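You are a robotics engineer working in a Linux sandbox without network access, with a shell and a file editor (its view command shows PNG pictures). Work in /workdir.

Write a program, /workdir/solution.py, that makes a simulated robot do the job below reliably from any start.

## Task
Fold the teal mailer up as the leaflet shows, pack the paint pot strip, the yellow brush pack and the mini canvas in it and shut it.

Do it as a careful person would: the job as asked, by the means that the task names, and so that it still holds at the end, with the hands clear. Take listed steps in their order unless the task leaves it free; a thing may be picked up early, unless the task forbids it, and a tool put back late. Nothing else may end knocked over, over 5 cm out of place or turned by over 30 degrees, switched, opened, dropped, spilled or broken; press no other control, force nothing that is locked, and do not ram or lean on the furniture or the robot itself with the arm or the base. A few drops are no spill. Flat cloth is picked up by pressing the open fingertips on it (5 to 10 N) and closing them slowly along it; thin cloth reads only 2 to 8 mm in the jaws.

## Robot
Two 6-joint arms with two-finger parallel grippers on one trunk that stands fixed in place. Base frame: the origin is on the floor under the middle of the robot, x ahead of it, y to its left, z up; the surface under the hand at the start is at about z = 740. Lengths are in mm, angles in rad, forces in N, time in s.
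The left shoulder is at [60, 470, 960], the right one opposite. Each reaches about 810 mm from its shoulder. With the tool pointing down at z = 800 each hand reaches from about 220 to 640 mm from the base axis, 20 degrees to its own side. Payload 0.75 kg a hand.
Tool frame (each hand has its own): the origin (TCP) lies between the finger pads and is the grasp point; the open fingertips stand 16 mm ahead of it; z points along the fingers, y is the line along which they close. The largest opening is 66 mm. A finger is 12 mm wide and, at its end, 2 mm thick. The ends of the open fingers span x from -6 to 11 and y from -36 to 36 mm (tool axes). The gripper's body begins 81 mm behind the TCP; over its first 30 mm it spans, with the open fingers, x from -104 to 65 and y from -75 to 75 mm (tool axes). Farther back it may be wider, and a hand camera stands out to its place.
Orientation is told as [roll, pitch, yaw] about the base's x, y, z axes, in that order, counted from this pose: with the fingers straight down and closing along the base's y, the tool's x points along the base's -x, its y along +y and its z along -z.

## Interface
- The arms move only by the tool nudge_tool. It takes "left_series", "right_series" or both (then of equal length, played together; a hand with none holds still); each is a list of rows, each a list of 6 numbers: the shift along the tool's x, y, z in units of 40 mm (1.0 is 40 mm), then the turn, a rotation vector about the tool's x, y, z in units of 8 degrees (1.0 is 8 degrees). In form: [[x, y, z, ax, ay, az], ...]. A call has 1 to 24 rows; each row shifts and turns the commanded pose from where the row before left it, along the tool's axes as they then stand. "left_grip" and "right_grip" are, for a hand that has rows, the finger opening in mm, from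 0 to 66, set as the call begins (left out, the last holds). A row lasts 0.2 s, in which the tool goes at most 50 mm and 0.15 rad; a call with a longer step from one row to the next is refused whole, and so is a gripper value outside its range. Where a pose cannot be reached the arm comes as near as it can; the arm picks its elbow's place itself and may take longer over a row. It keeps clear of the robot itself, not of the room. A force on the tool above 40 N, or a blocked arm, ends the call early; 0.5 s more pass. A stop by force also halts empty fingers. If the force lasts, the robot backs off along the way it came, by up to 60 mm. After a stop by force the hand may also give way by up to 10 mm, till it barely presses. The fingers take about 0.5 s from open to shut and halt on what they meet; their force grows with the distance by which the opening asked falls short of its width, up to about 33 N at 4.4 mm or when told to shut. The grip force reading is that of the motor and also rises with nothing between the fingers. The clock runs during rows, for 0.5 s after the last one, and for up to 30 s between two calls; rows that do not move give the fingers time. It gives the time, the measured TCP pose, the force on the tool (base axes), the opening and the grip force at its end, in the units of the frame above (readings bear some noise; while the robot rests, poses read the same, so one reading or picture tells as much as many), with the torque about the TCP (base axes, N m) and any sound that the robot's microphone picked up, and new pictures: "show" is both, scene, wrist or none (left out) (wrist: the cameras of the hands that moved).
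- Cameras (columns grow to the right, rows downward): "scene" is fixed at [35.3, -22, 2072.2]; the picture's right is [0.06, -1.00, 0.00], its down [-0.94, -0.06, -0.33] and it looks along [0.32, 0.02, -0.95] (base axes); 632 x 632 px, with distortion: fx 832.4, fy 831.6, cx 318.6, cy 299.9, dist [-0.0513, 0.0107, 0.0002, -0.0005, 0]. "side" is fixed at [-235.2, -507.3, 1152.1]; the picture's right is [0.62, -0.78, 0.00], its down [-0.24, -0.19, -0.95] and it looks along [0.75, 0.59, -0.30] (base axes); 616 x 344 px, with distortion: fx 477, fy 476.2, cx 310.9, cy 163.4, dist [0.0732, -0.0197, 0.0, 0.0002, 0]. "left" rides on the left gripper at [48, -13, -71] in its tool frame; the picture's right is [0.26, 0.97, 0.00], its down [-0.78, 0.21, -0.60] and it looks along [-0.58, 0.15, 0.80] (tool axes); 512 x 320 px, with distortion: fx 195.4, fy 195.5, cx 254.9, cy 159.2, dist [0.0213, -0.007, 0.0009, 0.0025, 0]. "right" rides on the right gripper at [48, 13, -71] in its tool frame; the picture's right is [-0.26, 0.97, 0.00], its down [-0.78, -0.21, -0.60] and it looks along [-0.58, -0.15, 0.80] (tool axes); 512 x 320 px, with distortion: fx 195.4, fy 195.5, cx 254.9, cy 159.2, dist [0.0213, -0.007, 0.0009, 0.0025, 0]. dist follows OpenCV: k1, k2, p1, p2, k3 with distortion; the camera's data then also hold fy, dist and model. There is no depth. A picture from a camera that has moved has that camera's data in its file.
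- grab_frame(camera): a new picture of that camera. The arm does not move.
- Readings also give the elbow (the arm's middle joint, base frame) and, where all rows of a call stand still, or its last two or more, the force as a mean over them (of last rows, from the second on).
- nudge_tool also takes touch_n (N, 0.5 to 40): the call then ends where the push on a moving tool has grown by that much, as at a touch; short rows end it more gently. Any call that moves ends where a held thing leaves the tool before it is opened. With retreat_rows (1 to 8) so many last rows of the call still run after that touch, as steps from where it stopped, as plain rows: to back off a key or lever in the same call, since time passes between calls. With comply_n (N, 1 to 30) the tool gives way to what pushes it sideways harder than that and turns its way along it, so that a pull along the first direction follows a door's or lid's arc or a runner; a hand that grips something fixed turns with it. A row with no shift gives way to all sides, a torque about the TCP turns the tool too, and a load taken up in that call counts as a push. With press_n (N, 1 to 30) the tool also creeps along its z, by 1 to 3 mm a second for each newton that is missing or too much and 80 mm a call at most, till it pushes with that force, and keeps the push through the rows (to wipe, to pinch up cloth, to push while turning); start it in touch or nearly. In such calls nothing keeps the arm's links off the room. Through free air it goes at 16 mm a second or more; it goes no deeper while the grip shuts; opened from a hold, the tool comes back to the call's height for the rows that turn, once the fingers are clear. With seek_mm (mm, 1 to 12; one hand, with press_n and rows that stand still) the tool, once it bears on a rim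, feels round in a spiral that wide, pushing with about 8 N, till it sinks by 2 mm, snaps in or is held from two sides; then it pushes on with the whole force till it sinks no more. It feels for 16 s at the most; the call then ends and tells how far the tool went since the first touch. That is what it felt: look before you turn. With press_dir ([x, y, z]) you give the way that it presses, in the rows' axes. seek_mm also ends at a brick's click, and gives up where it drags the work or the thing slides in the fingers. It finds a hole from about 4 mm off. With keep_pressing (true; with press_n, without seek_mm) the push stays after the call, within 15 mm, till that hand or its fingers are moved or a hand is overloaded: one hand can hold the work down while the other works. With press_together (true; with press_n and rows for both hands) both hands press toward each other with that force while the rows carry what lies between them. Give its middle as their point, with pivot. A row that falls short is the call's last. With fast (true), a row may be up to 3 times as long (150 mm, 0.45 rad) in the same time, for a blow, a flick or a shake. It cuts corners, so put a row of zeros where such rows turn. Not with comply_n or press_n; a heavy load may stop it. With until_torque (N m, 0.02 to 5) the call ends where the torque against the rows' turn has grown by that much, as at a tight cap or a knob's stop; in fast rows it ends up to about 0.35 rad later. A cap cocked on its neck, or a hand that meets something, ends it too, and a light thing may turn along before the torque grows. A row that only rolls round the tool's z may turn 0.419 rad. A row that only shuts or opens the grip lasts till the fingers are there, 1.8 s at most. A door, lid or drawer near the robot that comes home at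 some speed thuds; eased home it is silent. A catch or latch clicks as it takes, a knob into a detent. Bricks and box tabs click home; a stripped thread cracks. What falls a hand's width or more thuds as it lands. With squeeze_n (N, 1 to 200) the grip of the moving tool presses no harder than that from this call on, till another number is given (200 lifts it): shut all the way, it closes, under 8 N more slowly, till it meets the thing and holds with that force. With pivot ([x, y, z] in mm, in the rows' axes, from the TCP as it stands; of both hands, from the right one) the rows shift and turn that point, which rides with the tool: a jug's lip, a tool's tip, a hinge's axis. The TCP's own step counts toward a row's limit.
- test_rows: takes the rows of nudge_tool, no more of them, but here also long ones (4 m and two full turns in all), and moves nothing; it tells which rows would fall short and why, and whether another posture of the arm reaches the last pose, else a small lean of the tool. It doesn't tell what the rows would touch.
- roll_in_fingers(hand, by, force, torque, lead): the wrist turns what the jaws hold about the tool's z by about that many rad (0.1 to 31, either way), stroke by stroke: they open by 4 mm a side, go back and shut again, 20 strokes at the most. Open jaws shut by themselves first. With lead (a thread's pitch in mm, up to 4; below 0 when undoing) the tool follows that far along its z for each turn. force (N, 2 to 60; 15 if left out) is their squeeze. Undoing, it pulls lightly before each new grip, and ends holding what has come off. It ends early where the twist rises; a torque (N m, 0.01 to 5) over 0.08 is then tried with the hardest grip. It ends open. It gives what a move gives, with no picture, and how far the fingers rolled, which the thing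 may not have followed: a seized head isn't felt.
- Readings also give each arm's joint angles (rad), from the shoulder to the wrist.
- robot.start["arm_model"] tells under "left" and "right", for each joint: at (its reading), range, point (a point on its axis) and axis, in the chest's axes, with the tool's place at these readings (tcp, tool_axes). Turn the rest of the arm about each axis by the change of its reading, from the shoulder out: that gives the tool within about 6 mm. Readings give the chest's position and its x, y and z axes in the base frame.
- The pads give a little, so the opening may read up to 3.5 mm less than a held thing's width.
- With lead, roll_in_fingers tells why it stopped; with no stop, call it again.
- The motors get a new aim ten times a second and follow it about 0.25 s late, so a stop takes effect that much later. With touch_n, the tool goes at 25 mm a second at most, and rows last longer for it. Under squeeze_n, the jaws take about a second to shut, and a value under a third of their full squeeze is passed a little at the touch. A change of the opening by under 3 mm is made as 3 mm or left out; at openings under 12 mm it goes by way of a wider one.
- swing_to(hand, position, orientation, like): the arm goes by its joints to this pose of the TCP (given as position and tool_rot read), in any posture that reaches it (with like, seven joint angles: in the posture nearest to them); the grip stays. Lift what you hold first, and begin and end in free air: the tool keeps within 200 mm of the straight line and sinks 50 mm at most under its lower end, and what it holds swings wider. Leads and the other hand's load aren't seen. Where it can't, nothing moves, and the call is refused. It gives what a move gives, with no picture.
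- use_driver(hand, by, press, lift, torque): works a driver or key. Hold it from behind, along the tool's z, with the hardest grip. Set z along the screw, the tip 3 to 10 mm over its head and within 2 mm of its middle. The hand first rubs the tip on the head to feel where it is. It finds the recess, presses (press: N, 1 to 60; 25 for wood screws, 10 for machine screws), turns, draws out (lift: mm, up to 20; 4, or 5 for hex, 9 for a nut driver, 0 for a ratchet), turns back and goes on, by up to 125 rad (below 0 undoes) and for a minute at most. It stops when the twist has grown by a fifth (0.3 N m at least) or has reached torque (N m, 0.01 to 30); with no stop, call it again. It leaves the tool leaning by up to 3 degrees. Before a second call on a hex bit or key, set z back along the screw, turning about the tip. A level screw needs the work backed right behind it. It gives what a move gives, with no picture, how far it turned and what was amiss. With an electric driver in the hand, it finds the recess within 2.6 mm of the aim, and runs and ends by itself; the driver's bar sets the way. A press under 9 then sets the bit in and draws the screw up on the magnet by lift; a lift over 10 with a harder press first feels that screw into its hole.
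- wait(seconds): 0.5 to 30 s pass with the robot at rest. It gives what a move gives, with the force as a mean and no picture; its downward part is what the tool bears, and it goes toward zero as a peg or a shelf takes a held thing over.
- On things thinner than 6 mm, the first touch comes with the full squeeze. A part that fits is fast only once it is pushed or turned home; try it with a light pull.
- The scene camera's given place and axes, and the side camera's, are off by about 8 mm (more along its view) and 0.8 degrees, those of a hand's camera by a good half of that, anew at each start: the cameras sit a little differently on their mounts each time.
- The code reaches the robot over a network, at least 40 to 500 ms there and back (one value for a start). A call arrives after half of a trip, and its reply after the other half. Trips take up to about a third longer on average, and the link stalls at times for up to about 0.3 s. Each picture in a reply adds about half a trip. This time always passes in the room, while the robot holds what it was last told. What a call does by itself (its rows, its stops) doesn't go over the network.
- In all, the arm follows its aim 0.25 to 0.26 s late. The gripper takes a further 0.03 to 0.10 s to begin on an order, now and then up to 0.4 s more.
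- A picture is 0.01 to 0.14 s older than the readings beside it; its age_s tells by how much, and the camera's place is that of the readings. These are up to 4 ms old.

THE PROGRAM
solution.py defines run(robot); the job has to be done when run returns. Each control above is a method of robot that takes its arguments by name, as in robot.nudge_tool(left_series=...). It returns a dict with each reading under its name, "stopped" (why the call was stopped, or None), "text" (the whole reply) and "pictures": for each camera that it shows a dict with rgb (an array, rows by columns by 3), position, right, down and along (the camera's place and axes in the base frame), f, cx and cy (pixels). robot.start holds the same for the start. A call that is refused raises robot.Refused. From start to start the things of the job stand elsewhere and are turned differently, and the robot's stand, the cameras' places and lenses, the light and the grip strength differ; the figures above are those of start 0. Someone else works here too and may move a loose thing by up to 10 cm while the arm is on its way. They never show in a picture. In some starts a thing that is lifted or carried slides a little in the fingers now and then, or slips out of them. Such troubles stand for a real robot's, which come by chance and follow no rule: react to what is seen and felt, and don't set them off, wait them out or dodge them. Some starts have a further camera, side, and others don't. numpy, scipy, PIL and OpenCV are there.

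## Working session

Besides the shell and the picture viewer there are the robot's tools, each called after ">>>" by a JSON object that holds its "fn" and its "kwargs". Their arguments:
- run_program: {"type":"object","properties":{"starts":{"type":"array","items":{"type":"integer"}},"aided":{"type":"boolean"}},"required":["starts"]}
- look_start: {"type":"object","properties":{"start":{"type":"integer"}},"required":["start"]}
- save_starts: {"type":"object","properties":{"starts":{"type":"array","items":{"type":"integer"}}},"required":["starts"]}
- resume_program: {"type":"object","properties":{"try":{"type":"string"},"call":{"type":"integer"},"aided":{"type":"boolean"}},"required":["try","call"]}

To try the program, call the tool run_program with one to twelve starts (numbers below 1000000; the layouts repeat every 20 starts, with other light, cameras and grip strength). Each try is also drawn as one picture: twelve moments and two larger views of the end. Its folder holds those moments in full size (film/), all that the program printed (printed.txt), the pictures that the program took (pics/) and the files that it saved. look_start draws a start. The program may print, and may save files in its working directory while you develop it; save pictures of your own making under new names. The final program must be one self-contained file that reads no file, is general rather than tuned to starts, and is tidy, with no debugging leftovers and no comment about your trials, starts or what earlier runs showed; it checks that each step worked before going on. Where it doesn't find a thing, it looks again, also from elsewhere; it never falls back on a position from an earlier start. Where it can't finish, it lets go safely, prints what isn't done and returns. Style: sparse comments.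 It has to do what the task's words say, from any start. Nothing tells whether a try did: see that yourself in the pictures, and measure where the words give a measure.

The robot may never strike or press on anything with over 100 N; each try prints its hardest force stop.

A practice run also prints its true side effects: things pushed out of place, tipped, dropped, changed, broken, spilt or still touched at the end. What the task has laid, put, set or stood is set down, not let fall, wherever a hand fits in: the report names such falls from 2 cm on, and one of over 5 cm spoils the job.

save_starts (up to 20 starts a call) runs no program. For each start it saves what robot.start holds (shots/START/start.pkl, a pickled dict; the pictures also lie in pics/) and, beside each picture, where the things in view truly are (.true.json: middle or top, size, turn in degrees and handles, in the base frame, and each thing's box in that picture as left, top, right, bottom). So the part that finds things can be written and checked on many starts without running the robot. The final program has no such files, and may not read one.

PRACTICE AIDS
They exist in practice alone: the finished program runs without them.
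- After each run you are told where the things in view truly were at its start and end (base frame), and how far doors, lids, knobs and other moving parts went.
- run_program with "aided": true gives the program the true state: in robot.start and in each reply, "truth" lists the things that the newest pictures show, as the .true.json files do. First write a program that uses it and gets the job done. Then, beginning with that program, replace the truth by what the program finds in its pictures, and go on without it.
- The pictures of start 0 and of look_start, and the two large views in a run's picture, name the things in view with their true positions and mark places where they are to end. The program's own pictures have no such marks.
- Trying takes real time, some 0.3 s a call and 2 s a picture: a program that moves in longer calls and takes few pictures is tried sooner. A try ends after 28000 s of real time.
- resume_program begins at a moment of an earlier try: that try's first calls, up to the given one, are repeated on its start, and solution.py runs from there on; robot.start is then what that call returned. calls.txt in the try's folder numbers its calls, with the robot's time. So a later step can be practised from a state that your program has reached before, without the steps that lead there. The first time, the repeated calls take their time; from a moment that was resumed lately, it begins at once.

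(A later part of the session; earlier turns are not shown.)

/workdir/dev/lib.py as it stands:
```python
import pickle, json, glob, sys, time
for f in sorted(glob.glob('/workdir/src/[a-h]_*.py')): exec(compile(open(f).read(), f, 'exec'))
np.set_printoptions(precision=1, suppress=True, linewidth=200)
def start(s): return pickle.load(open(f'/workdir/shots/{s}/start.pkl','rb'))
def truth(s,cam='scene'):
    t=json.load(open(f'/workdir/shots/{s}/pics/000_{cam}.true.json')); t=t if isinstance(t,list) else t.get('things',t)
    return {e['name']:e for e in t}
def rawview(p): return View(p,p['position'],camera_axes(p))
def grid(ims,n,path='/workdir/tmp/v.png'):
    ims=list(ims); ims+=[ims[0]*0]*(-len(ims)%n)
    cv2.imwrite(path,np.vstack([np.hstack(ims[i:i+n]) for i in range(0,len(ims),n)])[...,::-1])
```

```bash
cd /workdir && cat src/f_pack.py src/g_lid.py
```

```text
BEDS = {STRIP: (24, CARD), BRUSHES: (-12, CARD), CANVAS: (5, CARD + 17)}
LOOKOUTS = [(300, 380, 0), (480, 380, 0), (380, 280, 90), (430, 300, -70)]
SIDE_SPOTS = {STRIP: 450, BRUSHES: 500, CANVAS: 320}


def item_outline(name, place):
    corners = np.array([(1, 1), (1, -1), (-1, -1), (-1, 1)]) * SIZES[name][:2] / 2
    return along_polygon(corners, 5)[0] @ rz(place[2])[:2, :2].T + place[:2]


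def in_the_way(name, place):
    x, y = np.abs(item_outline(name, place)).T
    return np.any((y < 340) & (x < 680) | (y < 405) & (x > 330) & (x < 500))


def lean_in_tray(u):
    """The hand leans toward the robot so that its body clears the upright lid."""
    return np.interp(u, [-12, 5, 24], [-7, -16, -26])


def above(grasp):
    """The pose from which the hand's camera sees the whole of an item."""
    return grasp.backed(88).shifted(30 * grasp.R[:, 0])


class Packer(Folder):
    """Finds the items, puts them out of the way and later into the tray."""

    def __init__(self, robot):
        super().__init__(robot)
        self.items, self.packed = {}, set()

    def in_tray(self, place):
        u, v, _ = self.local(vec(*place[:2], 0))
        return bool(self.angles['back wall'] > 45 and abs(u) < 62 and abs(v) < 104)

    def well_packed(self, name, place):
        u, v = np.array([self.local(vec(*p, 0))[:2] for p in item_outline(name, place)]).T
        return np.abs(v).max() < 85 and np.abs(u).max() < 52 and (name == CANVAS or abs(u.mean() - BEDS[name][0]) < 13)

    def locate(self, name):
        """An item's place (x, y, yaw), by the scene camera or else by those of the hands."""
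        areas = [((480, y), 300, TABLE) for y in (300, -300)]
        areas += [(self.place, 45, TABLE + BEDS[name][1])] * self.in_tray(self.place)
        best = 0, None
        for lookout in [None] + LOOKOUTS:
            if lookout:
                x, y, spin = lookout
                poses = {arm: Pose((x, y * arm.side, 1000), hand(arm, spin=spin)) for arm in self.arms}
                self.move({arm: arm.route(poses[arm]) for arm in self.arms}, step=35, free=True)
            for camera in ('scene', 'left', 'right') if lookout else ('scene',):
                view = self.look(camera)
                best = max([best] + [find_item(view, name, *area) for area in areas], key=lambda match: match[0])
            if best[0] > SURE[name]:
                break
        if best[0] < SURE[name] / 2:
            raise Failed('the %s is not to be seen' % name)
        return best[1]

    def travel(self, arm, pose, **args):
        """Once the lid stands, the way leads along a lane at the hand's own side of the tray."""
        def in_lane(pose):
            short = max(0, 300 - arm.side * self.local(pose.p)[1]) * (self.angles['back wall'] > 45)
            return pose.shifted(rz(self.place[2])[:, 1] * arm.side * short)

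        return self.reach({arm: arm.route(in_lane(arm.goal), in_lane(pose), pose)}, tolerance=2.5, **args)

    def grasp_at(self, name, place, axes):
        R = rz(place[2]) @ axes
        level = BEDS[name][1] if self.in_tray(place) else 0
        height = 5 + 6 * abs(R[2, 0]) + abs(R[2, 1]) * SIZES[name][1] / 2
        return Pose((*place[:2], TABLE + level + height), R)

    def plan_grasp(self, arm, name, place):
        """Tool axes in the item's frame: as upright as the reach allows, the hand's body away from the leaflet."""
        if self.in_tray(place):
            spin = (place[2] - self.place[2] + 90 * arm.side + 90) % 180 - 90 - 90 * arm.side
            R = rz(self.place[2]) @ tool(lean_in_tray(self.local(vec(*place[:2], 0))[0]), 0, spin)
            return rz(-place[2]) @ R, 0
        options = []
        for flip, along, across in itertools.product((0, 180), range(-36, 37, 4), range(-18, 19, 3)):
            axes = rz(flip) @ tool(along, across)
            grasp = self.grasp_at(name, place, axes)
            farthest = max((grasp.p + grasp.R @ p)[0] for p in ((-106, 0, -116), (0, 75, -97), (0, -75, -97)))
            options.append((abs(along) + 4 * abs(across) + 0.3 * max(0, farthest - 600) + 3 * grasp.R[1, 0] * -arm.side,
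                            len(options), axes, along, grasp))
        for _, _, axes, along, grasp in sorted(options):
            if arm.reaches(grasp) and arm.reaches(above(grasp)):
                return axes, along
        raise Failed('the %s is out of reach' % name)

    def spot(self, arm, name, place, reach, least=0.3):
        """Looks for an item near a place with the hand's camera."""
        level = TABLE + (BEDS[name][1] if self.in_tray(place) else 0)
        score, seen = find_item(self.look(arm.name), name, place, reach, level)
        if score < least:
            raise Failed('the %s is not where it was' % name)
        seen[2] = place[2] + (seen[2] - place[2] + 90) % 180 - 90
        return seen

    def take(self, name, place):
        """Picks an item up. Returns the arm, and its lean along the item."""
        arm = self.left if (name == STRIP if self.in_tray(place) else place[1] > self.place[1]) else self.right
        width, height = SIZES[name][1:]
        for _ in range(4):
            axes, along = self.plan_grasp(arm, name, place)
            self.travel(arm, above(self.grasp_at(name, place, axes)), grip={arm: 66})
            before, place = place, self.spot(arm, name, place, 132)
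            if norm(place - before) > 20:
                continue
            grasp = self.grasp_at(name, place, axes)
            self.reach({arm: grasp.backed(height + 12)})
            before, place = place, self.spot(arm, name, place, 132, least=0.15)
            if norm(place - before) < 12:
                break
            self.move({arm: above(grasp)}, free=True)
        else:
            raise Failed('the %s does not lie still' % name)
        self.move({arm: arm.goal}, grip={arm: min(66, width + (13 if self.in_tray(place) else 20))})
        self.move({arm: grasp}, step=6)
        if arm.pose().p[2] > grasp.p[2] + 5:
            raise Failed('a finger has landed on the %s' % name)
        self.move({arm: arm.goal}, grip={arm: 0}, squeeze_n=12 if name == CANVAS else 20, hold=6)
        self.check_held(arm, name)
        self.move({arm: grasp.backed(90 if self.in_tray(place) else 34)}, step=12, free=True, loosely=0)
        self.check_held(arm, name)
        return arm, along

    def check_held(self, arm, name):
        if not -9 < arm.width - SIZES[name][1] < 4:
            raise Failed('the %s is not between the fingers' % name)

    def slid(self, arm, name, along):
        """How far a long item has slid along the tool's x, by the hand's camera."""
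        view, now = self.look(arm.name), arm.pose()
        axes = now.R @ tool(along).T
        view.c = axes.T @ (view.c - now.p) + vec(0, 0, TABLE + 5 + 6 * abs(cos_sin(along)[1]))
        view.R = axes.T @ view.R
        score, place = find_item(view, name, (0, 0), 45, yaws=(0, 180))
        return axes[:, 0] * place[0] * (score > 0.2 and abs(place[0]) > 6)

    def set_down(self, arm, name, pose):
        self.move({arm: [pose.backed(8), pose.pushing(-3 * UP)]}, step=7, hold=2, loosely=0)
        self.move({arm: arm.pose()}, grip={arm: min(66, SIZES[name][1] + 11)}, squeeze_n=200, hold=3)
        self.move({arm: pose.backed(75)}, step=12, free=True)
        self.move({arm: above(pose)}, grip={arm: 66}, free=True, hold=2)

    def put_aside(self, name):
        """Moves an item to a free spot beside the room that the folding needs."""
        self.items[name] = self.locate(name)
        arm, along = self.take(name, self.items[name])
        others = np.concatenate([item_outline(other, place) for other, place in self.items.items() if other != name])
        spots = [vec(x, y * arm.side, yaw) for y in (450, 500) for x in range(290, 620, 15) for yaw in (0, 180)]
        for spot in sorted(spots, key=lambda p: abs(p[0] - SIDE_SPOTS[name]) + 3 * abs(p[1])):
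            pose = self.grasp_at(name, spot, tool(along))
            gap = np.linalg.norm(item_outline(name, spot)[:, None] - others, axis=2).min()
            if gap > 32 and not in_the_way(name, spot) and arm.reaches(pose) and arm.reaches(above(pose)):
                break
        else:
            raise Failed('there is no room for the %s' % name)
        self.travel(arm, pose.shifted(30 * UP), step=18, loosely=0)
        self.check_held(arm, name)
        self.set_down(arm, name, pose)
        self.items[name] = self.spot(arm, name, spot, 60)

    def pack(self, name):
        place = self.locate(name)
        if self.in_tray(place) and self.well_packed(name, place):
            return self.packed.add(name)
        arm, along = self.take(name, place)
        u, level = BEDS[name]
        spin = -90 * arm.side
        bed = vec(*on_table(self.place, vec(u, 0, 0))[:2], self.place[2] + spin)
        pose = self.grasp_at(name, bed, rz(-spin) @ tool(lean_in_tray(u), 0, spin) @ DOWN @ tool(along))
        self.travel(arm, pose.backed(95), step=18, loosely=0)
        self.check_held(arm, name)
        if name != CANVAS:
            pose = pose.shifted(-self.slid(arm, name, along))
        self.reach({arm: pose.backed(70)}, loosely=0)
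        self.set_down(arm, name, pose)
        try:
            if self.well_packed(name, self.spot(arm, name, bed, 60, least=0.2)):
                self.packed.add(name)
        finally:
            self.travel(arm, self.ready(arm))


def on_lid(name, u, v, lid=0, flap=0):
    return on_panel(name, {'back wall': 90, 'lid': lid, name: lid if name == 'lid' else flap}, u, v)


class Closer(Packer):
    """Creases the lid's flaps and shuts it."""

    def crease_tuck_flap(self):
        arm = self.left

        def path(t):
            p, M = on_lid('tuck flap', 262, 58, np.interp(t, [0, 40], [0, -4]), t)
            return p, M @ ry(90) @ hand(arm, 0, 66, 90), -4 * UP * np.clip(t / 30, 0, 1)

        self.move({arm: arm.route(self.at((-20, 220, 260), hand(arm, 0, 50, 60)))}, grip={arm: 44}, free=True)
        self.clasp(self.right, v=28, z=30, lean=8)
        begin = min(self.angles['tuck flap'], 50)
        start = self.at(*path(begin)).pushing()
        self.reach({arm: arm.route(start.backed(85))}, tolerance=3)
        self.reach({arm: start}, step=12)
        self.pinch(arm, 'the tuck flap')
        self.expect({'tuck flap': 64})
        self.sweep(arm, path, [begin, 55, 85, 115], most=0)
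        self.pause(4)
        self.ease(arm, path, [115, 69])
        self.move({arm: arm.goal}, grip={arm: 30}, hold=2)
        self.move({arm: [arm.goal.backed(80), arm.goal.backed(130)]}, step=15, free=True)
        self.unclasp(self.right)

    def crease_wing(self, arm):
        name = arm.name + ' lid wing'

        def path(t):
            R = hand(arm, np.interp(t, [20, 100], [8, -15]), np.interp(t, [40, 100], [50, 58]), -90)
            give = np.interp(t, [-20, 0, 20, 65, 100, 140], [0, 3, 11, 10, 3, -4])
            p, M = on_lid(name, 176, arm.side * np.interp(t, [20, 65], [132, 128]), give, max(t, 0))
            return p + touching(-M[:, 2], R) - vec(min(t, 0), 0, 0), R, np.zeros(3)

        self.clasp(self.other(arm), v=28, z=30, lean=8)
        start = self.at(*path(-20))
        self.reach({arm: arm.route(start.backed(50).shifted(30 * UP)) + [start]}, grip={arm: 0}, tolerance=3)
        self.expect({name: 93})
        self.sweep(arm, path, [-20, 10, 30, 50, 70, 100, 130, 150, 164], 3, most=6, step=6)
        self.pause(4)
        self.ease(arm, path, [164, 72], step=10)
        self.move({arm: arm.goal.backed(70)}, free=True)
        self.unclasp(self.other(arm))

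    def lower_lid(self):
        """A fingertip on the lid's top edge leads it down, so that its crease takes a set."""
        arm = self.left

        def path(t):
            p, M = on_lid('lid', 240.2, -10, t)
            return (p + vec(np.interp(t, [0, 60], [-1, 5]), 0, 3), hand(arm, 0, np.interp(t, [0, 70], [45, 30]), 0),
                    -M[:, 0] * np.interp(t, [0, 15, 30, 50, 80], [13, 13, 6, 3, 0]))

        self.move({arm: arm.route(self.at((-70, 180, 240), hand(arm, 0, 20, -60)))}, grip={arm: 0}, free=True)
        begin = self.angles['lid'] - 1
        p, R, force = path(begin)
        self.reach({arm: arm.route(self.at(p + vec(-10, 50, 45), R)) + [self.at(p + 16 * UP, R)]}, tolerance=2)
        self.move({arm: [self.at(p + 2 * UP, R, -3 * UP), self.at(p, R, force)]}, step=4)
        self.expect({'lid': 52})
        self.sweep(arm, path, [begin] + [t for t in (12, 26, 45, 65, 84) if t > begin + 4], 3, most=6, step=4)
        self.pause(5)
        self.ease(arm, path, [84, 42], step=8)
        self.move({arm: arm.goal.shifted(30 * UP)}, free=True)

    def tuck_in(self, v):
        """The left jaws take the lid's edge in their crook: one finger bends the flap in, the other leads the lid down.
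        The right hand backs the tray."""
        left, right = self.arms
        R = hand(left, -38, 0, -90)
        half = 18 * jaw(R, UP)

        def crook(lid, inward):
            p, M = on_lid('lid', 240.2 - inward, v, lid)
            return p - M[:, 2] * CARD / 2 - half + 2 * M[:, 0] * (half @ M[:, 0])

        for lean in (45, 55, 62):
            behind = partial(self.at, R=hand(right, 10, lean, -90))
            if right.reaches(behind((84, v + 14, 42))):
                break
        clear = behind((84, v + 14, 42))
        self.move({left: left.route(self.at((-90, 150, 190), hand(left, -30, 5, -90)))}, grip={left: 36}, free=True)
        self.reach({right: right.route(clear.backed(140)) + [clear]}, grip={right: 0}, tolerance=4)
        self.move({right: behind((72, v + 14, 42))}, step=4)
        p = crook(43, -24)
        self.reach({left: left.route(self.at(p + vec(-15, 0, 25), R)) + [self.at(p, R)]}, tolerance=3)
        extra, shift = np.zeros(3), np.zeros(3)
        for lid, inward, push, down in ((55, -3, 3, 1), (57, 9, 5, 1), (58, 15, 5.5, 1), (62, 16, 5.5, 2),
                                        (68, 15, 4.5, 3), (75, 10, 2.5, 4)):
            p, force = crook(lid, inward), vec(push, 0, -down) + extra
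            self.move({left: self.at(p + shift, R, force), right: behind((72, v + 14, 42), force=(-0.45 * force[0], 0, 0))},
                      step=5)
            shift[0] = self.tips(right)[0] - 72
            extra = np.clip(extra + (p + shift - self.tips(left)) * (0.16, 0.1, 0.2), -3, 3)
        self.move({right: [clear, clear.backed(140)]}, step=15)

    def shut_lid(self):
        arm, v = self.left, -25

        def on_top(lid, lean, opening, force):
            p, M = on_lid('lid', 208, v, lid)
            R = hand(arm, lean, np.interp(lean, [-25, 7], [4, 16]), -90)
            return self.at(p - M[:, 2] * CARD / 2 - opening / 2 * jaw(R, vec(1, 0, 0)), R, -force * UP)

        if self.angles['lid'] < 63:
            self.tuck_in(v)
            self.move({arm: on_top(76, -25, 36, 3)}, step=4, hold=0)
        else:
            self.reach({arm: arm.route(on_top(58, -10, 48, 0).shifted(30 * UP))}, grip={arm: 48})
        self.expect({'lid': 89, 'tuck flap': 89})
        self.move({arm: [on_top(78, -10, 48, 3), on_top(81, 7, 48, 3), on_top(90, 7, 48, 6)]}, grip={arm: 48}, step=4)
        self.move({arm: on_top(90, 7, 48, 14)}, hold=18)
        self.move({arm: [on_top(88, 7, 48, 0), arm.goal.pushing().shifted(70 * UP)]}, step=8)
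```

```bash
cd /workdir && cat src/b_1mailer.py; cat dev/logs.py; cat dev/mk; cat dev/sum
```

```text
HINGES = [name for name, panel in PANELS.items() if panel.parent]
PANEL_EDGES = {name: [np.c_[a, np.zeros(len(a))] for a in along_polygon(panel.outline, 5)]
               for name, panel in PANELS.items()}


def faces(view, place, angles):
    """For each panel the turn and shift that take its outline to the face that the camera sees."""
    M, out = rz(place[2]), {}
    for name, (R, t) in folded(angles).items():
        R, t = M @ R, vec(place[0], place[1], TABLE) + M @ t
        out[name] = R, t + R[:, 2] * CARD * ((view.c - t) @ R[:, 2] > 0)
    return out


def silhouette(view, place, angles):
    mask = np.zeros(view.card.shape, np.uint8)
    for name, (R, t) in faces(view, place, angles).items():
        corners = PANELS[name].corners @ R[:, :2].T + t
        if view.depth(corners).min() > 20:
            cv2.fillPoly(mask, [np.int32(np.clip(view.project(corners), -9000, 9000) * 16)], 1, shift=4)
    return mask


def overlap(views, place, angles):
    """Teal area within the model's silhouette, less the area of backdrop within it, in square mm."""
    return sum(view.card[silhouette(view, place, angles) > 0].sum() * view.mm_per_pixel(place) ** 2 for view in views)


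def search_mailer(view, place, angles, reach, spread):
    """Coarse place of the part-folded mailer, by matching its silhouette."""
    res, pad, z = 5.0, 68, TABLE + 20
    n = int(reach / res)
    card = np.nan_to_num(view.from_above(view.card, place, (n + pad) * res, res, z))
    best = 0, place
    for yaw in place[2] + np.arange(-spread, spread + 1, 3):
        shape = view.from_above(np.float32(silhouette(view, vec(*place[:2], yaw), angles)), place, pad * res, res, z)
        match = cv2.matchTemplate(card, np.nan_to_num(shape), cv2.TM_CCORR)
        i, j = np.unravel_index(match.argmax(), match.shape)
        if match[i, j] > best[0]:
            best = match[i, j], vec(place[0] + (i - n) * res, place[1] + (j - n) * res, yaw)
    return best[1]


def silhouette_edges(view, place, angles, radius):
    """For each panel: those of its points that lie on the silhouette, where they are seen, and the normals there."""
    mask = np.float32(cv2.morphologyEx(silhouette(view, place, angles), cv2.MORPH_CLOSE, np.ones((5, 5))))
    found = {}
    for name, (R, t) in faces(view, place, angles).items():
        points, ways = PANEL_EDGES[name]
        at, normal = edge_normals(view, points @ R.T + t, ways @ R.T)
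        behind, ahead = sample(mask, np.stack([at - 2.5 * normal, at + 2.5 * normal]))
        normal *= np.sign(np.nan_to_num(behind - ahead))[:, None]
        good, target = card_edges(view, at, normal, max(3, round(radius / view.mm_per_pixel(place))))
        good &= (np.abs(behind - ahead) > 0.9) & (view.depth(points @ R.T + t) > 20)
        if good.any():
            found[name] = points[good], target[good], normal[good]
    return found


def search_angles(views, place, angles, choices):
    """Tries each group's other angles, and takes them where the silhouette then fits clearly better."""
    def score(trial):
        return overlap(views, place, trial) - 4 * sum(abs(trial[name] - angles[name]) for name in HINGES)

    best, top = angles, score(angles)
    for group in choices + choices[:2]:
        for choice in group:
            trial = {**best, **choice}
            gain = score(trial) - top
            if gain > 200:
                best, top = trial, top + gain
    return best


def fit_mailer(views, place, angles, loose, radii=(14, 9, 6, 4)):
    """Place and hinge angles that fit the silhouette's edges, and the number of edge points that agree."""
    mean = np.r_[place, [angles[name] for name in HINGES]]
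    sigma = np.r_[20, 20, 10, [5 if name in loose else 0.7 for name in HINGES]]
    z, agreeing = np.zeros(len(mean)), 0

    def state(z):
        x = mean + z * sigma
        return x[:3], dict(zip(HINGES, x[3:]))

    def errors(z):
        out = [z]
        for view, found in zip(views, edges):
            frames = faces(view, *state(z))
            if found:
                points = np.concatenate([e[0] @ frames[name][0].T + frames[name][1] for name, e in found.items()])
                target, normal = (np.concatenate([e[k] for e in found.values()]) for k in (1, 2))
                e = np.sum((view.project(points) - target) * normal, 1) * view.mm_per_pixel(place) / 1.5
                out.append(e / (1 + e * e / (radius / 4) ** 2) ** 0.35)
        return np.concatenate(out)

    for radius in radii:
        edges = [silhouette_edges(view, *state(z), radius) for view in views]
        fit = least_squares(errors, z, method='lm', xtol=1e-2, ftol=1e-3, max_nfev=200)
        z, agreeing = fit.x, np.sum(np.abs(fit.fun[len(z):]) < 1)
    return state(z) + (agreeing,)
exec(open('/workdir/dev/lib.py').read())
import zlib, base64
def mounts(s=16):
    st=start(s); return {h:Arm(h,st) for h in ('left','right')}
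def decode(p):
    return {**p,'rgb':cv2.imdecode(p['rgb'],1)} if p['rgb'].ndim<3 else p
def getlog(run): return pickle.load(open(f'/workdir/runs/{run}/log.pkl','rb'))
def views(run, cams=('scene','left','right'), calls=None):
    s=int(run.split('start')[1]); log=getlog(run)
    arms=mounts(s%20)
    T={}
    for e in log:
        for t in e['truth'] or []: T[t['name'].replace('teal mailer ','')]=t
        if calls is not None and e['n'] not in calls: continue
        for cam,p in (e['pictures'] or {}).items():
            if cam not in cams: continue
            p=decode(p)
            for h,a in arms.items():
                a.cal=e[h]['cal']; a.q=e[h]['q']; a.width=e[h]['w']
                if 'mount' in e[h]: a.mount=e[h]['mount']
            if cam=='scene': v=rawview(p); v.nudge(e['scene_fix'])
            elif cam=='side': v=rawview(p)
            else:
                a=arms[cam]; v=View(p,*a.camera_pose(a.joints_of(p)))
            for h,a in arms.items(): v.hide(a.balls() if h!=cam else [])
            v.raw=p['rgb']; v.cam=cam; v.n=e['n']; v.T=dict(T); v.place=e['place']; v.e=e
            yield v
def tplace(v,name):
    fix=v.e['fix'] if v.e.get('fix') is not None else np.zeros(3); t=v.T[name]
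    return vec(*(rz(fix[2])[:2,:2]@t['centre'][:2]+fix[:2]),t['yaw']+fix[2])
def crop(v,place,half=300,size=300,z=60):
    c=v.project(on_table(place,vec(0,0,z))); r=half*v.lens['f']/v.depth(on_table(place,vec(0,0,z)))
    M=np.float32([[size/2/r,0,size/2-c[0]*size/2/r],[0,size/2/r,size/2-c[1]*size/2/r]])
    return cv2.warpAffine(v.raw,M,(size,size)),M
def label(im,t):
    im=np.ascontiguousarray(im); cv2.putText(im,str(t),(2,12),0,0.45,(255,0,255),1); return im
#!/bin/bash
# dev/mk [experiment.py|-] [run:call,run:call|-] ['extra code']
cd /workdir; cat src/[a-h]_*.py src/dbg.py > solution.py
[ -n "$1" ] && [ "$1" != - ] && cat dev/$1.py >> solution.py
if [ -n "$2" ] && [ "$2" != - ]; then for s in ${2//,/ }; do cat runs/${s%:*}/state_${s#*:}.txt >> solution.py; echo "STATES.append(STATE)" >> solution.py; done; fi
[ -n "$3" ] && echo "$3" >> solution.py
python3 -c "import ast;ast.parse(open('/workdir/solution.py').read())"
#!/bin/bash
# dev/sum run...: summary lines
cd /workdir; for r in "$@"; do echo "== $r"; grep -E "^[0-9]|TROUBLE" runs/$r/lines.txt | grep -v "SOUND.*click" | sed 's/  */ /g; s/\[ /[/g' | cut -c1-150; done
```

```bash
cd /workdir && awk '$1>=300 && $1<=375' runs/070_start4/lines.txt | cut -c1-220
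```

```text
  300 attempt/fold_ears L [ 17 175  69] e[ 1 -1  1] F[ 4 -2 -5] w0.0 | box [0 1 0] t0 z1 fw=90 lbe=83 lfe=79 llw=4 rbe=77 rfe=70
  301 fold_ears/unclasp R [-60 -49  19] e[1 1 0] F[ 1  1 -3] w1.9 | box [1 1 0] t0 z1 fw=90 lbe=83 lfe=79 llw=4 rbe=77 rfe=70
  302 fold_ears/unclasp R [-61 -49  20] e[1 1 1] F[-1  0 -2] w29.8 | box [1 1 0] t0 z0 fw=90 lbe=83 lfe=79 llw=4 rbe=77 rfe=70
  303 fold_ears/unclasp R [-100 -128  105] e[0 2 0] F[ 3  3 -1] w29.8 | box [1 1 0] t0 z0 lbe=83 lfe=79 llw=4 rbe=77 rfe=70
  304 attempt/survey L [-66 303 170] e[0 2 0] F[ 4 -1 -1] w0.0 | R [ -83 -233  146] e[1 1 1] F[ 4  2 -1] w29.8 | box [1 1 0] t0 z0 lfe=79 llw=4 rbe=77 rfe=70
  305 attempt/survey L [-67 303 170] e[0 2 0] F[ 3  0 -1] w0.0 | R [ -73 -298  170] e[0 1 0] F[ 4  1 -1] w29.8 | box [1 1 0] t0 z0 lbe=83 lfe=79 llw=4 rfe=70
  306 attempt/survey L [-66 301 170] e[0 1 0] F[-3  1  0] w66.0 | R [ -73 -298  170] e[0 1 0] F[4 2 0] w65.8 | box [1 1 0] t0 z0 lbe=83 lfe=79 llw=4 rfe=70
309 left ears [423  10   1] err[ 0 -1  0] lfe=79/81 lbe=83/85
  309 > the left side wall
  310 fold_side_wall/clasp R [ -91 -196  130] e[-1  0  0] F[-3 -3  0] w43.7 | box [ 0 -1  0] t0 z0 fw=90 lfe=79 llw=4 rbe=77 rfe=70
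  311 fold_side_wall/clasp R [-61 -70  75] e[ 0  0 -1] F[-4 -4  0] w43.7 | box [ 0 -1  0] t0 z0 bw=89 fw=90 lfe=79 rbe=77 rfe=70
  312 fold_side_wall/clasp R [-62 -50  20] e[0 0 0] F[-4 -4  1] w43.7 | box [ 0 -1  0] t0 z0 bw=89 fw=90 lbe=83 lfe=79 rbe=77 rfe=70
  313 clasp/pinch R [-62 -49  20] e[-1  1  0] F[1 0 4] w1.9 | box [-1  1  0] t0 z1 bw=89 fw=90 lbe=83 lfe=79 rbe=77 rfe=70
  314 fold_side_wall/clasp R [-62 -49  20] e[0 0 0] F[-1 -1 17] w1.9 | box [-2  1  0] t0 z1 bw=89 fw=90 lbe=83 lfe=79 rbe=77 rfe=70
  315 fold_side_wall/roll_flap L [-10 243  11] e[ 0 -1 -1] F[-3  1  3] w0.0 | box [-2  1  0] t0 z1 bw=89 fw=90 lbe=83 lfe=79 rbe=77 rfe=70
  316 fold_side_wall/roll_flap R [-62 -50  28] e[ 0  2 -1] F[ 4  5 -2] w1.9 | box [-2  1  0] t6 z14 bw=89 fw=89 lfe=79 rbe=77 rfe=70 row=4
  317 fold_side_wall/roll_flap L [ -8 214  12] e[ 2  1 -1] F[-2  3  2] w0.0 | box [-2  1  0] t6 z14 bw=89 fw=89 lbe=83 lfe=79 rbe=77 rfe=70 row=4
  318 fold_side_wall/roll_flap L [ -8 208  37] e[ 2  3 -1] F[ 4  1 -4] w0.0 | R [-62 -49  20] e[0 0 0] F[-1 -1 18] w1.9 | box [-1  0  0] t0 z1 bw=89 fw=90 lbe=83 lfe=79 liw=10 low=15 lwt=11 rbe=77 rfe=70
  319 fold_side_wall/roll_flap L [-8 86 98] e[2 0 1] F[-3  6  1] w0.0 | R [-63 -49  20] e[0 0 0] F[-1 -3  5] w1.9 | box [-2  0  0] t0 z0 fw=90 lbe=90 lfe=90 liw=6 llw=4 low=90 lwt=24 rbe=77 rfe=70
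  320 fold_side_wall/roll_flap L [-8 91 90] e[ 1 -5  5] F[-2  5  4] w50.2 | R [-62 -49  20] e[0 0 0] F[ 0 -2  6] w1.9 | box [-1  0  0] t0 z0 fw=90 lbe=90 lfe=90 liw=12 llw=4 low=90 lwt=44 rbe=77 rfe=70
  321 fold_side_wall/roll_flap L [-9 89 79] e[ 1 -5  5] F[-3  4  3] w64.1 | R [-62 -49  20] e[0 0 0] F[-1 -3  7] w1.9 | box [-1  0  0] t0 z0 fw=90 lbe=90 lfe=90 liw=13 llw=4 low=90 lwt=63 rbe=77 rfe=70
  322 fold_side_wall/roll_flap L [-8 84 59] e[ 2 -4  4] F[-2  5  3] w64.1 | R [-62 -49  20] e[0 0 0] F[-1 -3  7] w1.9 | box [-1  0  0] t0 z0 bw=88 fw=90 lbe=90 lfe=90 liw=11 llw=4 low=90 lwt=88 rbe=77 rfe=70
  323 fold_side_wall/seat_wall L [-7 77 47] e[1 0 1] F[-3  5  4] w55.9 | box [-1  0  0] t0 z0 bw=88 fw=90 lbe=90 lfe=90 liw=12 llw=4 low=90 lwt=99 rbe=77 rfe=70
  324 fold_side_wall/seat_wall L [-6 80 35] e[ 2 -2  2] F[ 1 -1  4] w47.0 | box [-1  0 -1] t0 z0 bw=88 fw=90 lbe=90 lfe=90 liw=28 llw=4 low=90 lwt=100 rbe=77 rfe=70
  325 fold_side_wall/seat_wall L [-6 84 25] e[ 2 -3  2] F[ 1 -3  4] w38.2 | box [-1 -1 -1] t0 z0 bw=88 fw=90 lbe=90 lfe=90 liw=44 llw=4 low=90 lwt=99 rbe=77 rfe=70
  326 fold_side_wall/seat_wall L [-6 89 18] e[ 2 -1  1] F[ 2 -1  4] w31.2 | box [-1 -1 -1] t0 z0 bw=88 fw=90 lbe=90 lfe=90 liw=57 llw=4 low=90 lwt=99 rbe=77 rfe=70
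  327 fold_side_wall/seat_wall L [-4 97 19] e[4 1 2] F[ 3 -3  0] w8.4 | box [ 0 -1 -1] t0 z1 bw=87 fw=90 lbe=90 lfe=90 liw=109 llw=4 low=90 lwt=71 rbe=77 rfe=70
  328 fold_side_wall/seat_wall L [-7 98 21] e[ 1 -3  3] F[ 4 -8 -4] w13.7 | box [-2  1 -1] t1 z2 bw=87 fw=90 lbe=90 lfe=90 liw=112 llw=4 low=90 lwt=63 rbe=77 rfe=70
  329 fold_side_wall/seat_wall L [ -7 100  19] e[1 1 1] F[-4  7  4] w8.2 | box [-2  1  0] t0 z0 bw=87 fw=90 lbe=90 lfe=90 liw=103 llw=4 low=90 lwt=77 rbe=77 rfe=70
330 SOUND seat_wall heard: click, click
  330 fold_side_wall/seat_wall L [ -7 100  16] e[ 0  0 -3] F[ 1 -1 19] w8.6 | box [-2  1  0] t0 z0 bw=88 fw=90 lbe=90 lfe=90 liw=100 llw=4 low=90 lwt=81 rbe=77 rfe=70
  331 fold_side_wall/seat_wall L [ -7 100  17] e[1 0 1] F[ 0  3 -4] w8.6 | box [-1  1 -1] t0 z1 bw=88 fw=90 lbe=90 lfe=90 liw=100 llw=4 low=90 lwt=81 rbe=77 rfe=70
  332 fold_side_wall/seat_wall L [-5 98 17] e[ 2 -2  2] F[ 1  1 -2] w29.8 | box [-2  1  0] t0 z1 bw=88 fw=90 lbe=90 lfe=90 liw=98 llw=4 low=90 lwt=81 rbe=77 rfe=70
  333 fold_side_wall/seat_wall L [-27  99 101] e[1 0 1] F[ 2 -3 -2] w29.8 | box [-2  1  0] t0 z1 fw=90 lbe=90 lfe=90 liw=98 llw=4 low=90 lwt=81 rbe=77 rfe=70
  334 fold_side_wall/unclasp R [-62 -48  20] e[0 1 0] F[ 1  0 -2] w1.9 | box [-1  1  0] t0 z1 fw=90 lbe=90 lfe=90 liw=98 llw=4 low=90 lwt=81 rbe=77 rfe=70
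  335 fold_side_wall/unclasp R [-61 -47  21] e[2 2 1] F[ 1  1 -3] w29.8 | box [-1  1  0] t0 z0 fw=90 lbe=90 lfe=90 liw=98 llw=4 low=90 lwt=81 rbe=77 rfe=70
  336 fold_side_wall/unclasp R [ -99 -129  105] e[1 1 0] F[ 4  3 -2] w29.8 | box [-1  1  0] t0 z0 fw=90 lbe=90 lfe=90 liw=98 llw=4 low=90 lwt=81 rfe=70
  337 attempt/survey L [-57 261 156] e[1 0 0] F[ 4 -3 -1] w29.8 | R [ -84 -232  146] e[0 2 1] F[ 4  3 -1] w29.8 | box [-1  1  0] t0 z0 lfe=90 liw=98 llw=4 low=90 lwt=81 rbe=77 rfe=70
  338 attempt/survey L [-66 301 169] e[ 0  0 -1] F[ 2 -2 -1] w29.8 | R [ -75 -298  172] e[0 1 2] F[4 1 0] w29.8 | box [-1  1  0] t0 z0 lbe=90 lfe=90 liw=98 llw=4 low=90 lwt=81 rfe=70
  339 attempt/survey L [-66 301 170] e[0 0 0] F[ 3  0 -2] w65.8 | R [ -76 -299  169] e[-1  0 -1] F[-1  0  1] w65.8 | box [-1  1  0] t0 z0 lbe=90 lfe=90 liw=98 llw=4 low=90 lwt=81 rfe=70
342 left side wall [422  12   0] err[ 0 -1  0] lfe=90/90 lbe=90/89 low=90/89 lwt=81/85 liw=98/96 rfe=70/83
  342 > the right side wall
  343 fold_side_wall/clasp L [-86 195 130] e[1 0 0] F[-3  3  0] w43.7 | box [ 0 -1  0] t0 z0 fw=90 llw=4
  344 fold_side_wall/clasp L [-62  70  76] e[0 0 0] F[-3  4  1] w43.7 | box [ 0 -1  0] t0 z0 bw=88 fw=90 llw=4 rfe=70
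  345 fold_side_wall/clasp L [-60  49  21] e[ 1 -1  1] F[-3  3  2] w43.7 | box [ 0 -1  0] t0 z0 bw=88 fw=90 llw=4 rbe=77 rfe=70
  346 fold_side_wall/clasp L [-61  49  20] e[ 1 -1  0] F[ 1 -1  2] w43.7 | box [ 0 -1  0] t0 z0 bw=88 fw=90 llw=4 rbe=77 rfe=70
  347 clasp/pinch L [-64  50  19] e[-3  0 -1] F[-1  1  2] w1.9 | box [-1 -1 -1] t0 z1 bw=88 fw=90 llw=4 rbe=77 rfe=70
  348 fold_side_wall/clasp L [-64  50  19] e[0 0 0] F[ 2 -1 19] w1.9 | box [-1 -1 -1] t0 z1 bw=88 fw=90 llw=4 rbe=77 rfe=70
  349 fold_side_wall/roll_flap R [ -10 -244   11] e[0 1 0] F[-4 -1  2] w0.0 | box [-1 -1  0] t0 z1 bw=88 fw=90 rfe=70
  350 fold_side_wall/roll_flap L [-64  52  28] e[0 0 0] F[ 4 -4 -3] w1.9 | box [-1  0  0] t7 z15 bw=88 fw=90 rfe=70
  351 fold_side_wall/roll_flap R [ -10 -214   12] e[ 0 -1  0] F[-4 -2  2] w0.0 | box [-1  0  0] t7 z15 fw=90 rbe=77 rfe=70
  352 fold_side_wall/roll_flap L [-64  50  19] e[0 0 0] F[ 1 -1 16] w1.9 | R [ -11 -206   36] e[-1 -1 -3] F[ 4  1 -5] w0.0 | box [1 0 0] t0 z1 fw=88 rbe=77 rfe=71 riw=13 row=12 rwt=15
  353 fold_side_wall/roll_flap L [-63  50  20] e[1 0 1] F[1 0 5] w1.9 | R [-10 -85  98] e[0 1 1] F[-3 -6  1] w0.0 | box [2 0 1] t1 z3 fw=89 rbe=86 rfe=88 riw=10 row=62 rwt=70
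  354 fold_side_wall/roll_flap L [-63  50  19] e[1 0 0] F[1 0 5] w1.9 | R [ -9 -94  88] e[0 2 3] F[-3 -5  3] w49.9 | box [1 0 0] t0 z0 fw=90 rbe=86 rfe=87 riw=5 row=58 rwt=57
  355 fold_side_wall/roll_flap L [-63  50  19] e[1 0 0] F[1 0 4] w1.9 | R [ -8 -92  77] e[2 1 3] F[-3 -6  4] w64.3 | box [1 0 0] t0 z0 fw=90 rbe=85 rfe=87 riw=6 row=52 rwt=65
  356 fold_side_wall/roll_flap L [-63  50  19] e[1 0 0] F[ 2 -1  5] w1.9 | R [ -8 -87  58] e[2 1 3] F[-3 -5  2] w64.1 | box [1 0 0] t0 z0 fw=90 rbe=84 rfe=86 riw=9 row=43 rwt=105
  357 fold_side_wall/seat_wall R [ -2 -83  58] e[ 6 -5 12] F[ -9 -15  20] w57.8 | box [3 3 2] t0 z0 fw=90 rbe=89 rfe=87 riw=4 row=47 rwt=110
  358 fold_side_wall/seat_wall R [  2 -84  59] e[10 -2 26] F[-10  -8  34] w48.7 | box [5 6 3] t0 z0 fw=90 rbe=94 rfe=93 row=48 rwt=114
359 STOP ['fold_side_wall', 'seat_wall'] stopped in row 3 (right hand): the force on the tool passed its limit at 48 N (the reading
  359 fold_side_wall/seat_wall R [  6 -88  59] e[14 -1 36] F[-3 -2  4] w38.2 | box [8 8 4] t0 z1 fw=90 rbe=90 rfe=88 riw=2 row=47 rwt=111
  360 TROUBLE stopped in row 3 (right hand): the force on the tool passed its limit at 48 N (t [('fold_side_wall', 1228), ('seat_wall', 1276)]
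  361 attempt/let_go L [-47  56  27] e[11  1  8] F[ 0  0 -3] w15.8 | box [11 12  2] t0 z0 fw=90 rbe=84 rfe=86 riw=5 row=40 rwt=106
  362 attempt/let_go R [  6 -89  60] e[0 0 1] F[-3 -3  0] w55.2 | box [11 15  2] t0 z0 fw=90 rbe=82 rfe=85 riw=4 row=34 rwt=98
  363 attempt/let_go L [-39  69  62] e[9 3 7] F[ 3 -4 -2] w15.8 | box [17 23 -1] t0 z0 fw=90 rbe=81 rfe=84 riw=3 row=28 rwt=90
  364 attempt/let_go R [ -3 -90  86] e[ 2 -2 -2] F[ 4  5 -2] w55.2 | box [16 31 -3] t0 z0 fw=90 rbe=81 rfe=84 riw=2 row=29 rwt=67
  365 attempt/let_go L [-33  99 136] e[8 5 8] F[ 4 -3 -2] w15.8 | box [16 31 -3] t0 z0 llw=4 rbe=81 rfe=84 riw=2 row=29 rwt=66
  366 attempt/let_go R [-30 -91 147] e[ 2 -2 -4] F[ 0  0 -3] w55.2 | box [15 31 -4] t0 z0 fw=90 llw=4 rfe=84 rwt=63
  367 attempt/survey L [-53 225 160] e[4 4 6] F[ 3 -2 -1] w15.8 | R [ -66 -278  167] e[ 2 -2  0] F[ 4  2 -1] w55.2 | box [15 31 -4] t0 z0 fw=90 llw=4 rwt=63
  368 attempt/survey L [-65 304 175] e[2 4 5] F[ 3 -2 -1] w15.8 | R [ -72 -301  170] e[ 0 -1  0] F[ 4  2 -1] w55.2 | box [15 31 -4] t0 z0 llw=4 rfe=84 row=29 rwt=63
  369 attempt/survey L [-65 304 175] e[2 4 5] F[1 0 2] w66.0 | R [ -72 -301  169] e[ 0 -1 -1] F[-3 -1 -1] w66.0 | box [15 31 -4] t0 z0 llw=4 rfe=84 row=29 rwt=63
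372 right side wall [437  44  -3] err[ 0 -1  0] rfe=84/85 row=29/28 rwt=63/42 riw=2/26
  372 > the right side wall
  373 fold_side_wall/clasp L [-94 178 131] e[5 4 4] F[-4  2  0] w43.9 | box [ 0 -1  0] t0 z0 fw=90 llw=4 rwt=63
  374 fold_side_wall/clasp L [-54  74  83] e[7 4 6] F[-4  2  1] w43.9 | box [ 0 -1  0] t0 z0 bw=88 fw=90 llw=4 rfe=84
  375 fold_side_wall/clasp L [-54  74  81] e[8 4 4] F[-1  1  0] w43.9 | box [ 0 -1  0] t0 z0 bw=88 fw=90 llw=4 rfe=84
```

```bash
cd /workdir && for r in runs/0[5-7]*; do [ -f $r/lines.txt ] || continue; grep -E "roll_flap" $r/lines.txt | grep -E " [LR] \[ *-?[0-9]+ +-?[0-9]+ +(9[5-9]|10[0-3])\]" | sed "s|^|$(basename $r)|; s/  */ /g" | sed 's/fold_side_wall.roll_flap//' | cut -c1-200; done | tail -60
```

```text
060_start16 300  L [-9 87 99] e[1 1 1] F[-4 6 1] w0.0 | R [-61 -49 20] e[0 0 0] F[ 2 -1 6] w2.1 | box [1 0 0] t0 z0 fw=90 lbe=90 lfe=90 liw=8 llw=4 low=90 lwt=22 rbe=82 rfe=81
060_start16 332  L [-60 50 20] e[1 1 0] F[1 2 8] w2.1 | R [ -8 -86 99] e[2 0 2] F[-2 -7 1] w0.0 | box [ 1 -1 0] t0 z0 fw=90 rbe=90 rfe=90 riw=8 row=90 rwt=22
062_start19 336  L [-9 86 98] e[ 1 -1 1] F[-3 4 2] w0.0 | R [-62 -50 20] e[ 1 -1 0] F[ 2 -1 7] w2.2 | box [ 1 -1 0] t0 z0 fw=90 lbe=86 lfe=88 liw=14 llw=-3 low=72 lwt=51 rbe=81 rfe=79
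062_start19 369  L [-62 50 19] e[-1 1 -2] F[2 3 8] w2.2 | R [-10 -84 98] e[0 2 1] F[-2 -5 2] w0.0 | box [ 0 -1 0] t0 z0 fw=90 rbe=90 rfe=90 riw=6 row=90 rwt=26
062_start2 295  L [-12 85 98] e[-2 -1 1] F[-3 6 2] w0.0 | R [-61 -50 20] e[ 0 -1 -1] F[-2 -3 8] w1.9 | box [-2 -1 1] t0 z0 fw=90 lbe=89 lfe=89 liw=8 low=87 lwt=29 rbe=80 rfe=81
062_start2 329  L [-61 51 20] e[-1 1 0] F[-1 3 4] w1.9 | R [-10 -85 99] e[0 1 2] F[-3 -6 1] w0.0 | box [0 0 0] t0 z0 fw=89 rbe=90 rfe=90 riw=6 row=89 rwt=26
062_start5 326  L [-11 85 98] e[-2 -1 0] F[-2 4 1] w0.0 | R [-60 -50 20] e[ 0 -1 -1] F[1 0 7] w2.0 | box [1 0 0] t0 z0 fw=90 lbe=89 lfe=89 liw=7 llw=-4 low=88 lwt=27 rbe=78 rfe=82
062_start5 359  L [-63 50 20] e[-1 1 0] F[2 1 6] w2.0 | R [-10 -88 96] e[ 0 -2 -1] F[-4 -7 1] w0.0 | box [-1 0 0] t0 z0 fw=90 rbe=90 rfe=90 riw=9 row=90 rwt=18
070_start1 313  L [-9 86 96] e[ 1 0 -1] F[-2 4 2] w0.0 | R [-61 -49 19] e[1 0 0] F[1 0 7] w1.7 | box [1 0 1] t0 z0 fw=90 lbe=90 lfe=90 liw=7 llw=2 low=90 lwt=24 rbe=80 rfe=80
070_start1 346  L [-61 52 19] e[1 1 0] F[0 3 7] w1.7 | R [-10 -85 99] e[0 2 2] F[-4 -5 1] w0.0 | box [1 2 1] t0 z0 fw=90 rbe=89 rfe=89 riw=7 row=85 rwt=31
070_start16 322  L [-8 87 97] e[2 1 0] F[-2 7 2] w0.0 | R [-60 -51 20] e[ 1 -1 0] F[-1 -3 7] w2.1 | box [2 0 0] t0 z0 fw=90 lbe=90 lfe=90 liw=7 llw=3 low=90 lwt=24 rbe=80 rfe=81
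070_start16 355  L [-61 49 19] e[1 0 0] F[1 0 8] w2.1 | R [-10 -88 97] e[ 0 -2 0] F[-3 -6 1] w0.0 | box [ 0 -2 0] t0 z0 fw=90 rbe=90 rfe=90 riw=8 row=90 rwt=22
070_start4 319  L [-8 86 98] e[2 0 1] F[-3 6 1] w0.0 | R [-63 -49 20] e[0 0 0] F[-1 -3 5] w1.9 | box [-2 0 0] t0 z0 fw=90 lbe=90 lfe=90 liw=6 llw=4 low=90 lwt=24 rbe=77 rfe=70
070_start4 353  L [-63 50 20] e[1 0 1] F[1 0 5] w1.9 | R [-10 -85 98] e[0 1 1] F[-3 -6 1] w0.0 | box [2 0 1] t1 z3 fw=89 rbe=86 rfe=88 riw=10 row=62 rwt=70
070_start4 394  L [-65 52 19] e[-2 2 -2] F[1 1 2] w1.9 | R [-12 -84 97] e[-2 2 0] F[-4 -5 1] w0.0 | box [-2 0 0] t0 z0 fw=90 rbe=82 rfe=85 row=32 rwt=63
070_start4 427  L [-63 50 19] e[-1 0 0] F[ 1 -1 6] w1.9 | R [-12 -85 97] e[-2 1 0] F[-4 -5 1] w0.0 | box [ 1 -1 1] t0 z0 fw=90 rbe=78 rfe=84 row=26
070_start6 317  L [-11 86 97] e[-1 0 0] F[-3 5 1] w0.0 | R [-63 -52 20] e[-1 -2 0] F[ 0 -2 6] w2.2 | box [-1 -3 0] t0 z0 fw=90 lbe=90 lfe=90 liw=6 llw=4 low=90 lwt=21 rbe=80 rfe=83
070_start6 350  L [-61 52 19] e[0 1 0] F[0 2 8] w2.2 | R [-11 -86 99] e[-1 0 2] F[-2 -6 2] w0.0 | box [1 0 0] t0 z0 fw=90 rbe=90 rfe=90 riw=7 row=90 rwt=22
070_start8 348  L [-9 84 97] e[ 1 -3 0] F[-2 5 2] w0.0 | R [-60 -50 20] e[ 0 -1 0] F[0 0 5] w1.8 | box [ 1 -2 0] t0 z0 fw=90 lbe=89 lfe=89 liw=8 llw=2 low=88 lwt=31 rbe=82 rfe=80
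070_start8 383  L [-61 49 20] e[0 0 0] F[ 0 -1 6] w2.0 | R [-10 -87 96] e[ 0 -1 -1] F[-3 -6 2] w0.0 | box [2 2 2] t0 z0 fw=90 rbe=90 rfe=90 riw=6 row=90 rwt=23
```

```bash
cd /workdir && sed -n 1,75p src/b_0vision.py; ls runs/070_start4 runs/070_start4/film | head -40
```

```text
CARD = 2.7
HALF_OUTLINE = [(-110, 0), (-113, 7), (-120, 10), (-120, 101), (-117.8, 102), (-116, 133), (-102, 157), (-67, 157),
                (-61.5, 155), (-61.5, 163), (-58, 164), (-55, 226.7), (55, 226.7), (58, 164), (61.5, 163),
                (61.5, 155), (67, 157), (102, 157), (116, 133), (118, 102), (122, 95), (125, 100), (129, 107.5),
                (136, 117), (148, 127.5), (172, 141.5), (216, 141.5), (233, 94), (240.5, 93), (241, 88), (274, 88),
                (283, 85.5), (289.5, 79), (292, 70), (292, 0)]
OUTLINE = np.array(HALF_OUTLINE + [(u, -v) for u, v in HALF_OUTLINE[-2:0:-1]], float)

SIDES = {1: 'left', -1: 'right'}


class Panel:
    """A panel of the flat blank: u runs from the front wall to the lid, v to the left."""

    def __init__(self, parent, hinge, outward, outline):
        self.parent, self.outline = parent, np.array(outline, float)
        self.corners = np.concatenate([np.linspace(a, b, int(norm(b - a) / 60) + 1, endpoint=False)
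                                       for a, b in zip(self.outline, np.roll(self.outline, -1, 0))])
        self.hinge, self.outward = vec(*hinge, CARD / 2), vec(*outward, 0)


def make_panels():
    whole = lambda half: half + [(u, -v) for u, v in half[::-1] if v]
    panels = {
        'base': Panel(None, (0, 0), (0, 0), whole([(-61.5, 103.2), (61.5, 103.2)])),
        'front wall': Panel('base', (-61.5, 0), (-1, 0),
                            whole([(-110, 0), (-113, 7), (-120, 10), (-120, 100), (-61.5, 100)])),
        'back wall': Panel('base', (61.5, 0), (1, 0), whole([(61.5, 100), (120.4, 100)])),
        'lid': Panel('back wall', (120.4, 0), (1, 0), whole([(120.4, 92), (240.2, 92)])),
        'tuck flap': Panel('lid', (240.2, 0), (1, 0), whole([(240.2, 88), (274, 88), (283, 85.5), (289.5, 79),
                                                             (292, 70)]))}
    ear = [(64, 100), (67, 157), (102, 157), (116, 133), (118, 100)]
    wing = [(123, 92), (125, 100), (129, 107.5), (136, 117), (148, 127.5), (172, 141.5), (216, 141.5), (233, 92)]
    for s, side in SIDES.items():
        for name, parent, hinge, outline in (
                ('front ear', 'front wall', 100, [(-u, v) for u, v in ear]),
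                ('back ear', 'back wall', 100, ear),
                ('outer wall', 'base', 103.2, [(-61.5, 103.2), (-61.5, 162.4), (61.5, 162.4), (61.5, 103.2)]),
                ('wall top', side + ' outer wall', 162.4, [(-60, 162.4), (-58, 169.1), (58, 169.1), (60, 162.4)]),
                ('inner wall', side + ' wall top', 169.1, [(-58, 169.1), (-55, 226.7), (55, 226.7), (58, 169.1)]),
                ('lid wing', 'lid', 92, wing)):
            panels[side + ' ' + name] = Panel(parent, (0, s * hinge), (0, s), [(u, s * v) for u, v in outline])
    return panels


PANELS = make_panels()


def folded(angles):
    """For each panel the turn and shift that take it from the flat blank to its folded place."""
    frames = {'base': (np.eye(3), np.zeros(3))}
    for name, panel in PANELS.items():
        if panel.parent:
            R, t = frames[panel.parent]
            E = turn(1, -panel.outward[0] * np.radians(angles.get(name, 0))) if panel.outward[0] else \
                turn(0, panel.outward[1] * np.radians(angles.get(name, 0)))
            frames[name] = R @ E, t + R @ (panel.hinge - E @ panel.hinge)
    return frames


def colour_features(rgb):
    """Red over blue, green over red and brightness, as logarithms."""
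    r, g, b = np.log(rgb + 10).transpose(2, 0, 1)
    return np.dstack([r - b, g - r, (r + g + b) / 3])


class View:
    """A picture with the best known pose of its camera. card is 1 on teal, -1 on the backdrop and near 0 elsewhere."""

    def __init__(self, picture, place, axes):
        self.lens = {k: picture[k] for k in ('f', 'cx', 'cy')}
        self.lens.update(fy=picture.get('fy', picture['f']), dist=picture.get('dist', np.zeros(5)))
        self.c, self.R = place, axes
runs/070_start4:
calls.txt
film
film.png
lines.txt
log.pkl
pics
printed.txt
solution.py
state_122.txt
state_167.txt
state_178.txt
state_208.txt
state_239.txt
state_274.txt
state_309.txt
state_342.txt
state_372.txt
state_38.txt
state_417.txt
state_450.txt
state_62.txt
state_85.txt
state_99.txt

runs/070_start4/film:
00_0s.png
01_42s.png
02_89s.png
03_134s.png
04_193s.png
05_288s.png
06_435s.png
07_526s.png
08_643s.png
09_773s.png
10_925s.png
11_1025s.png
```

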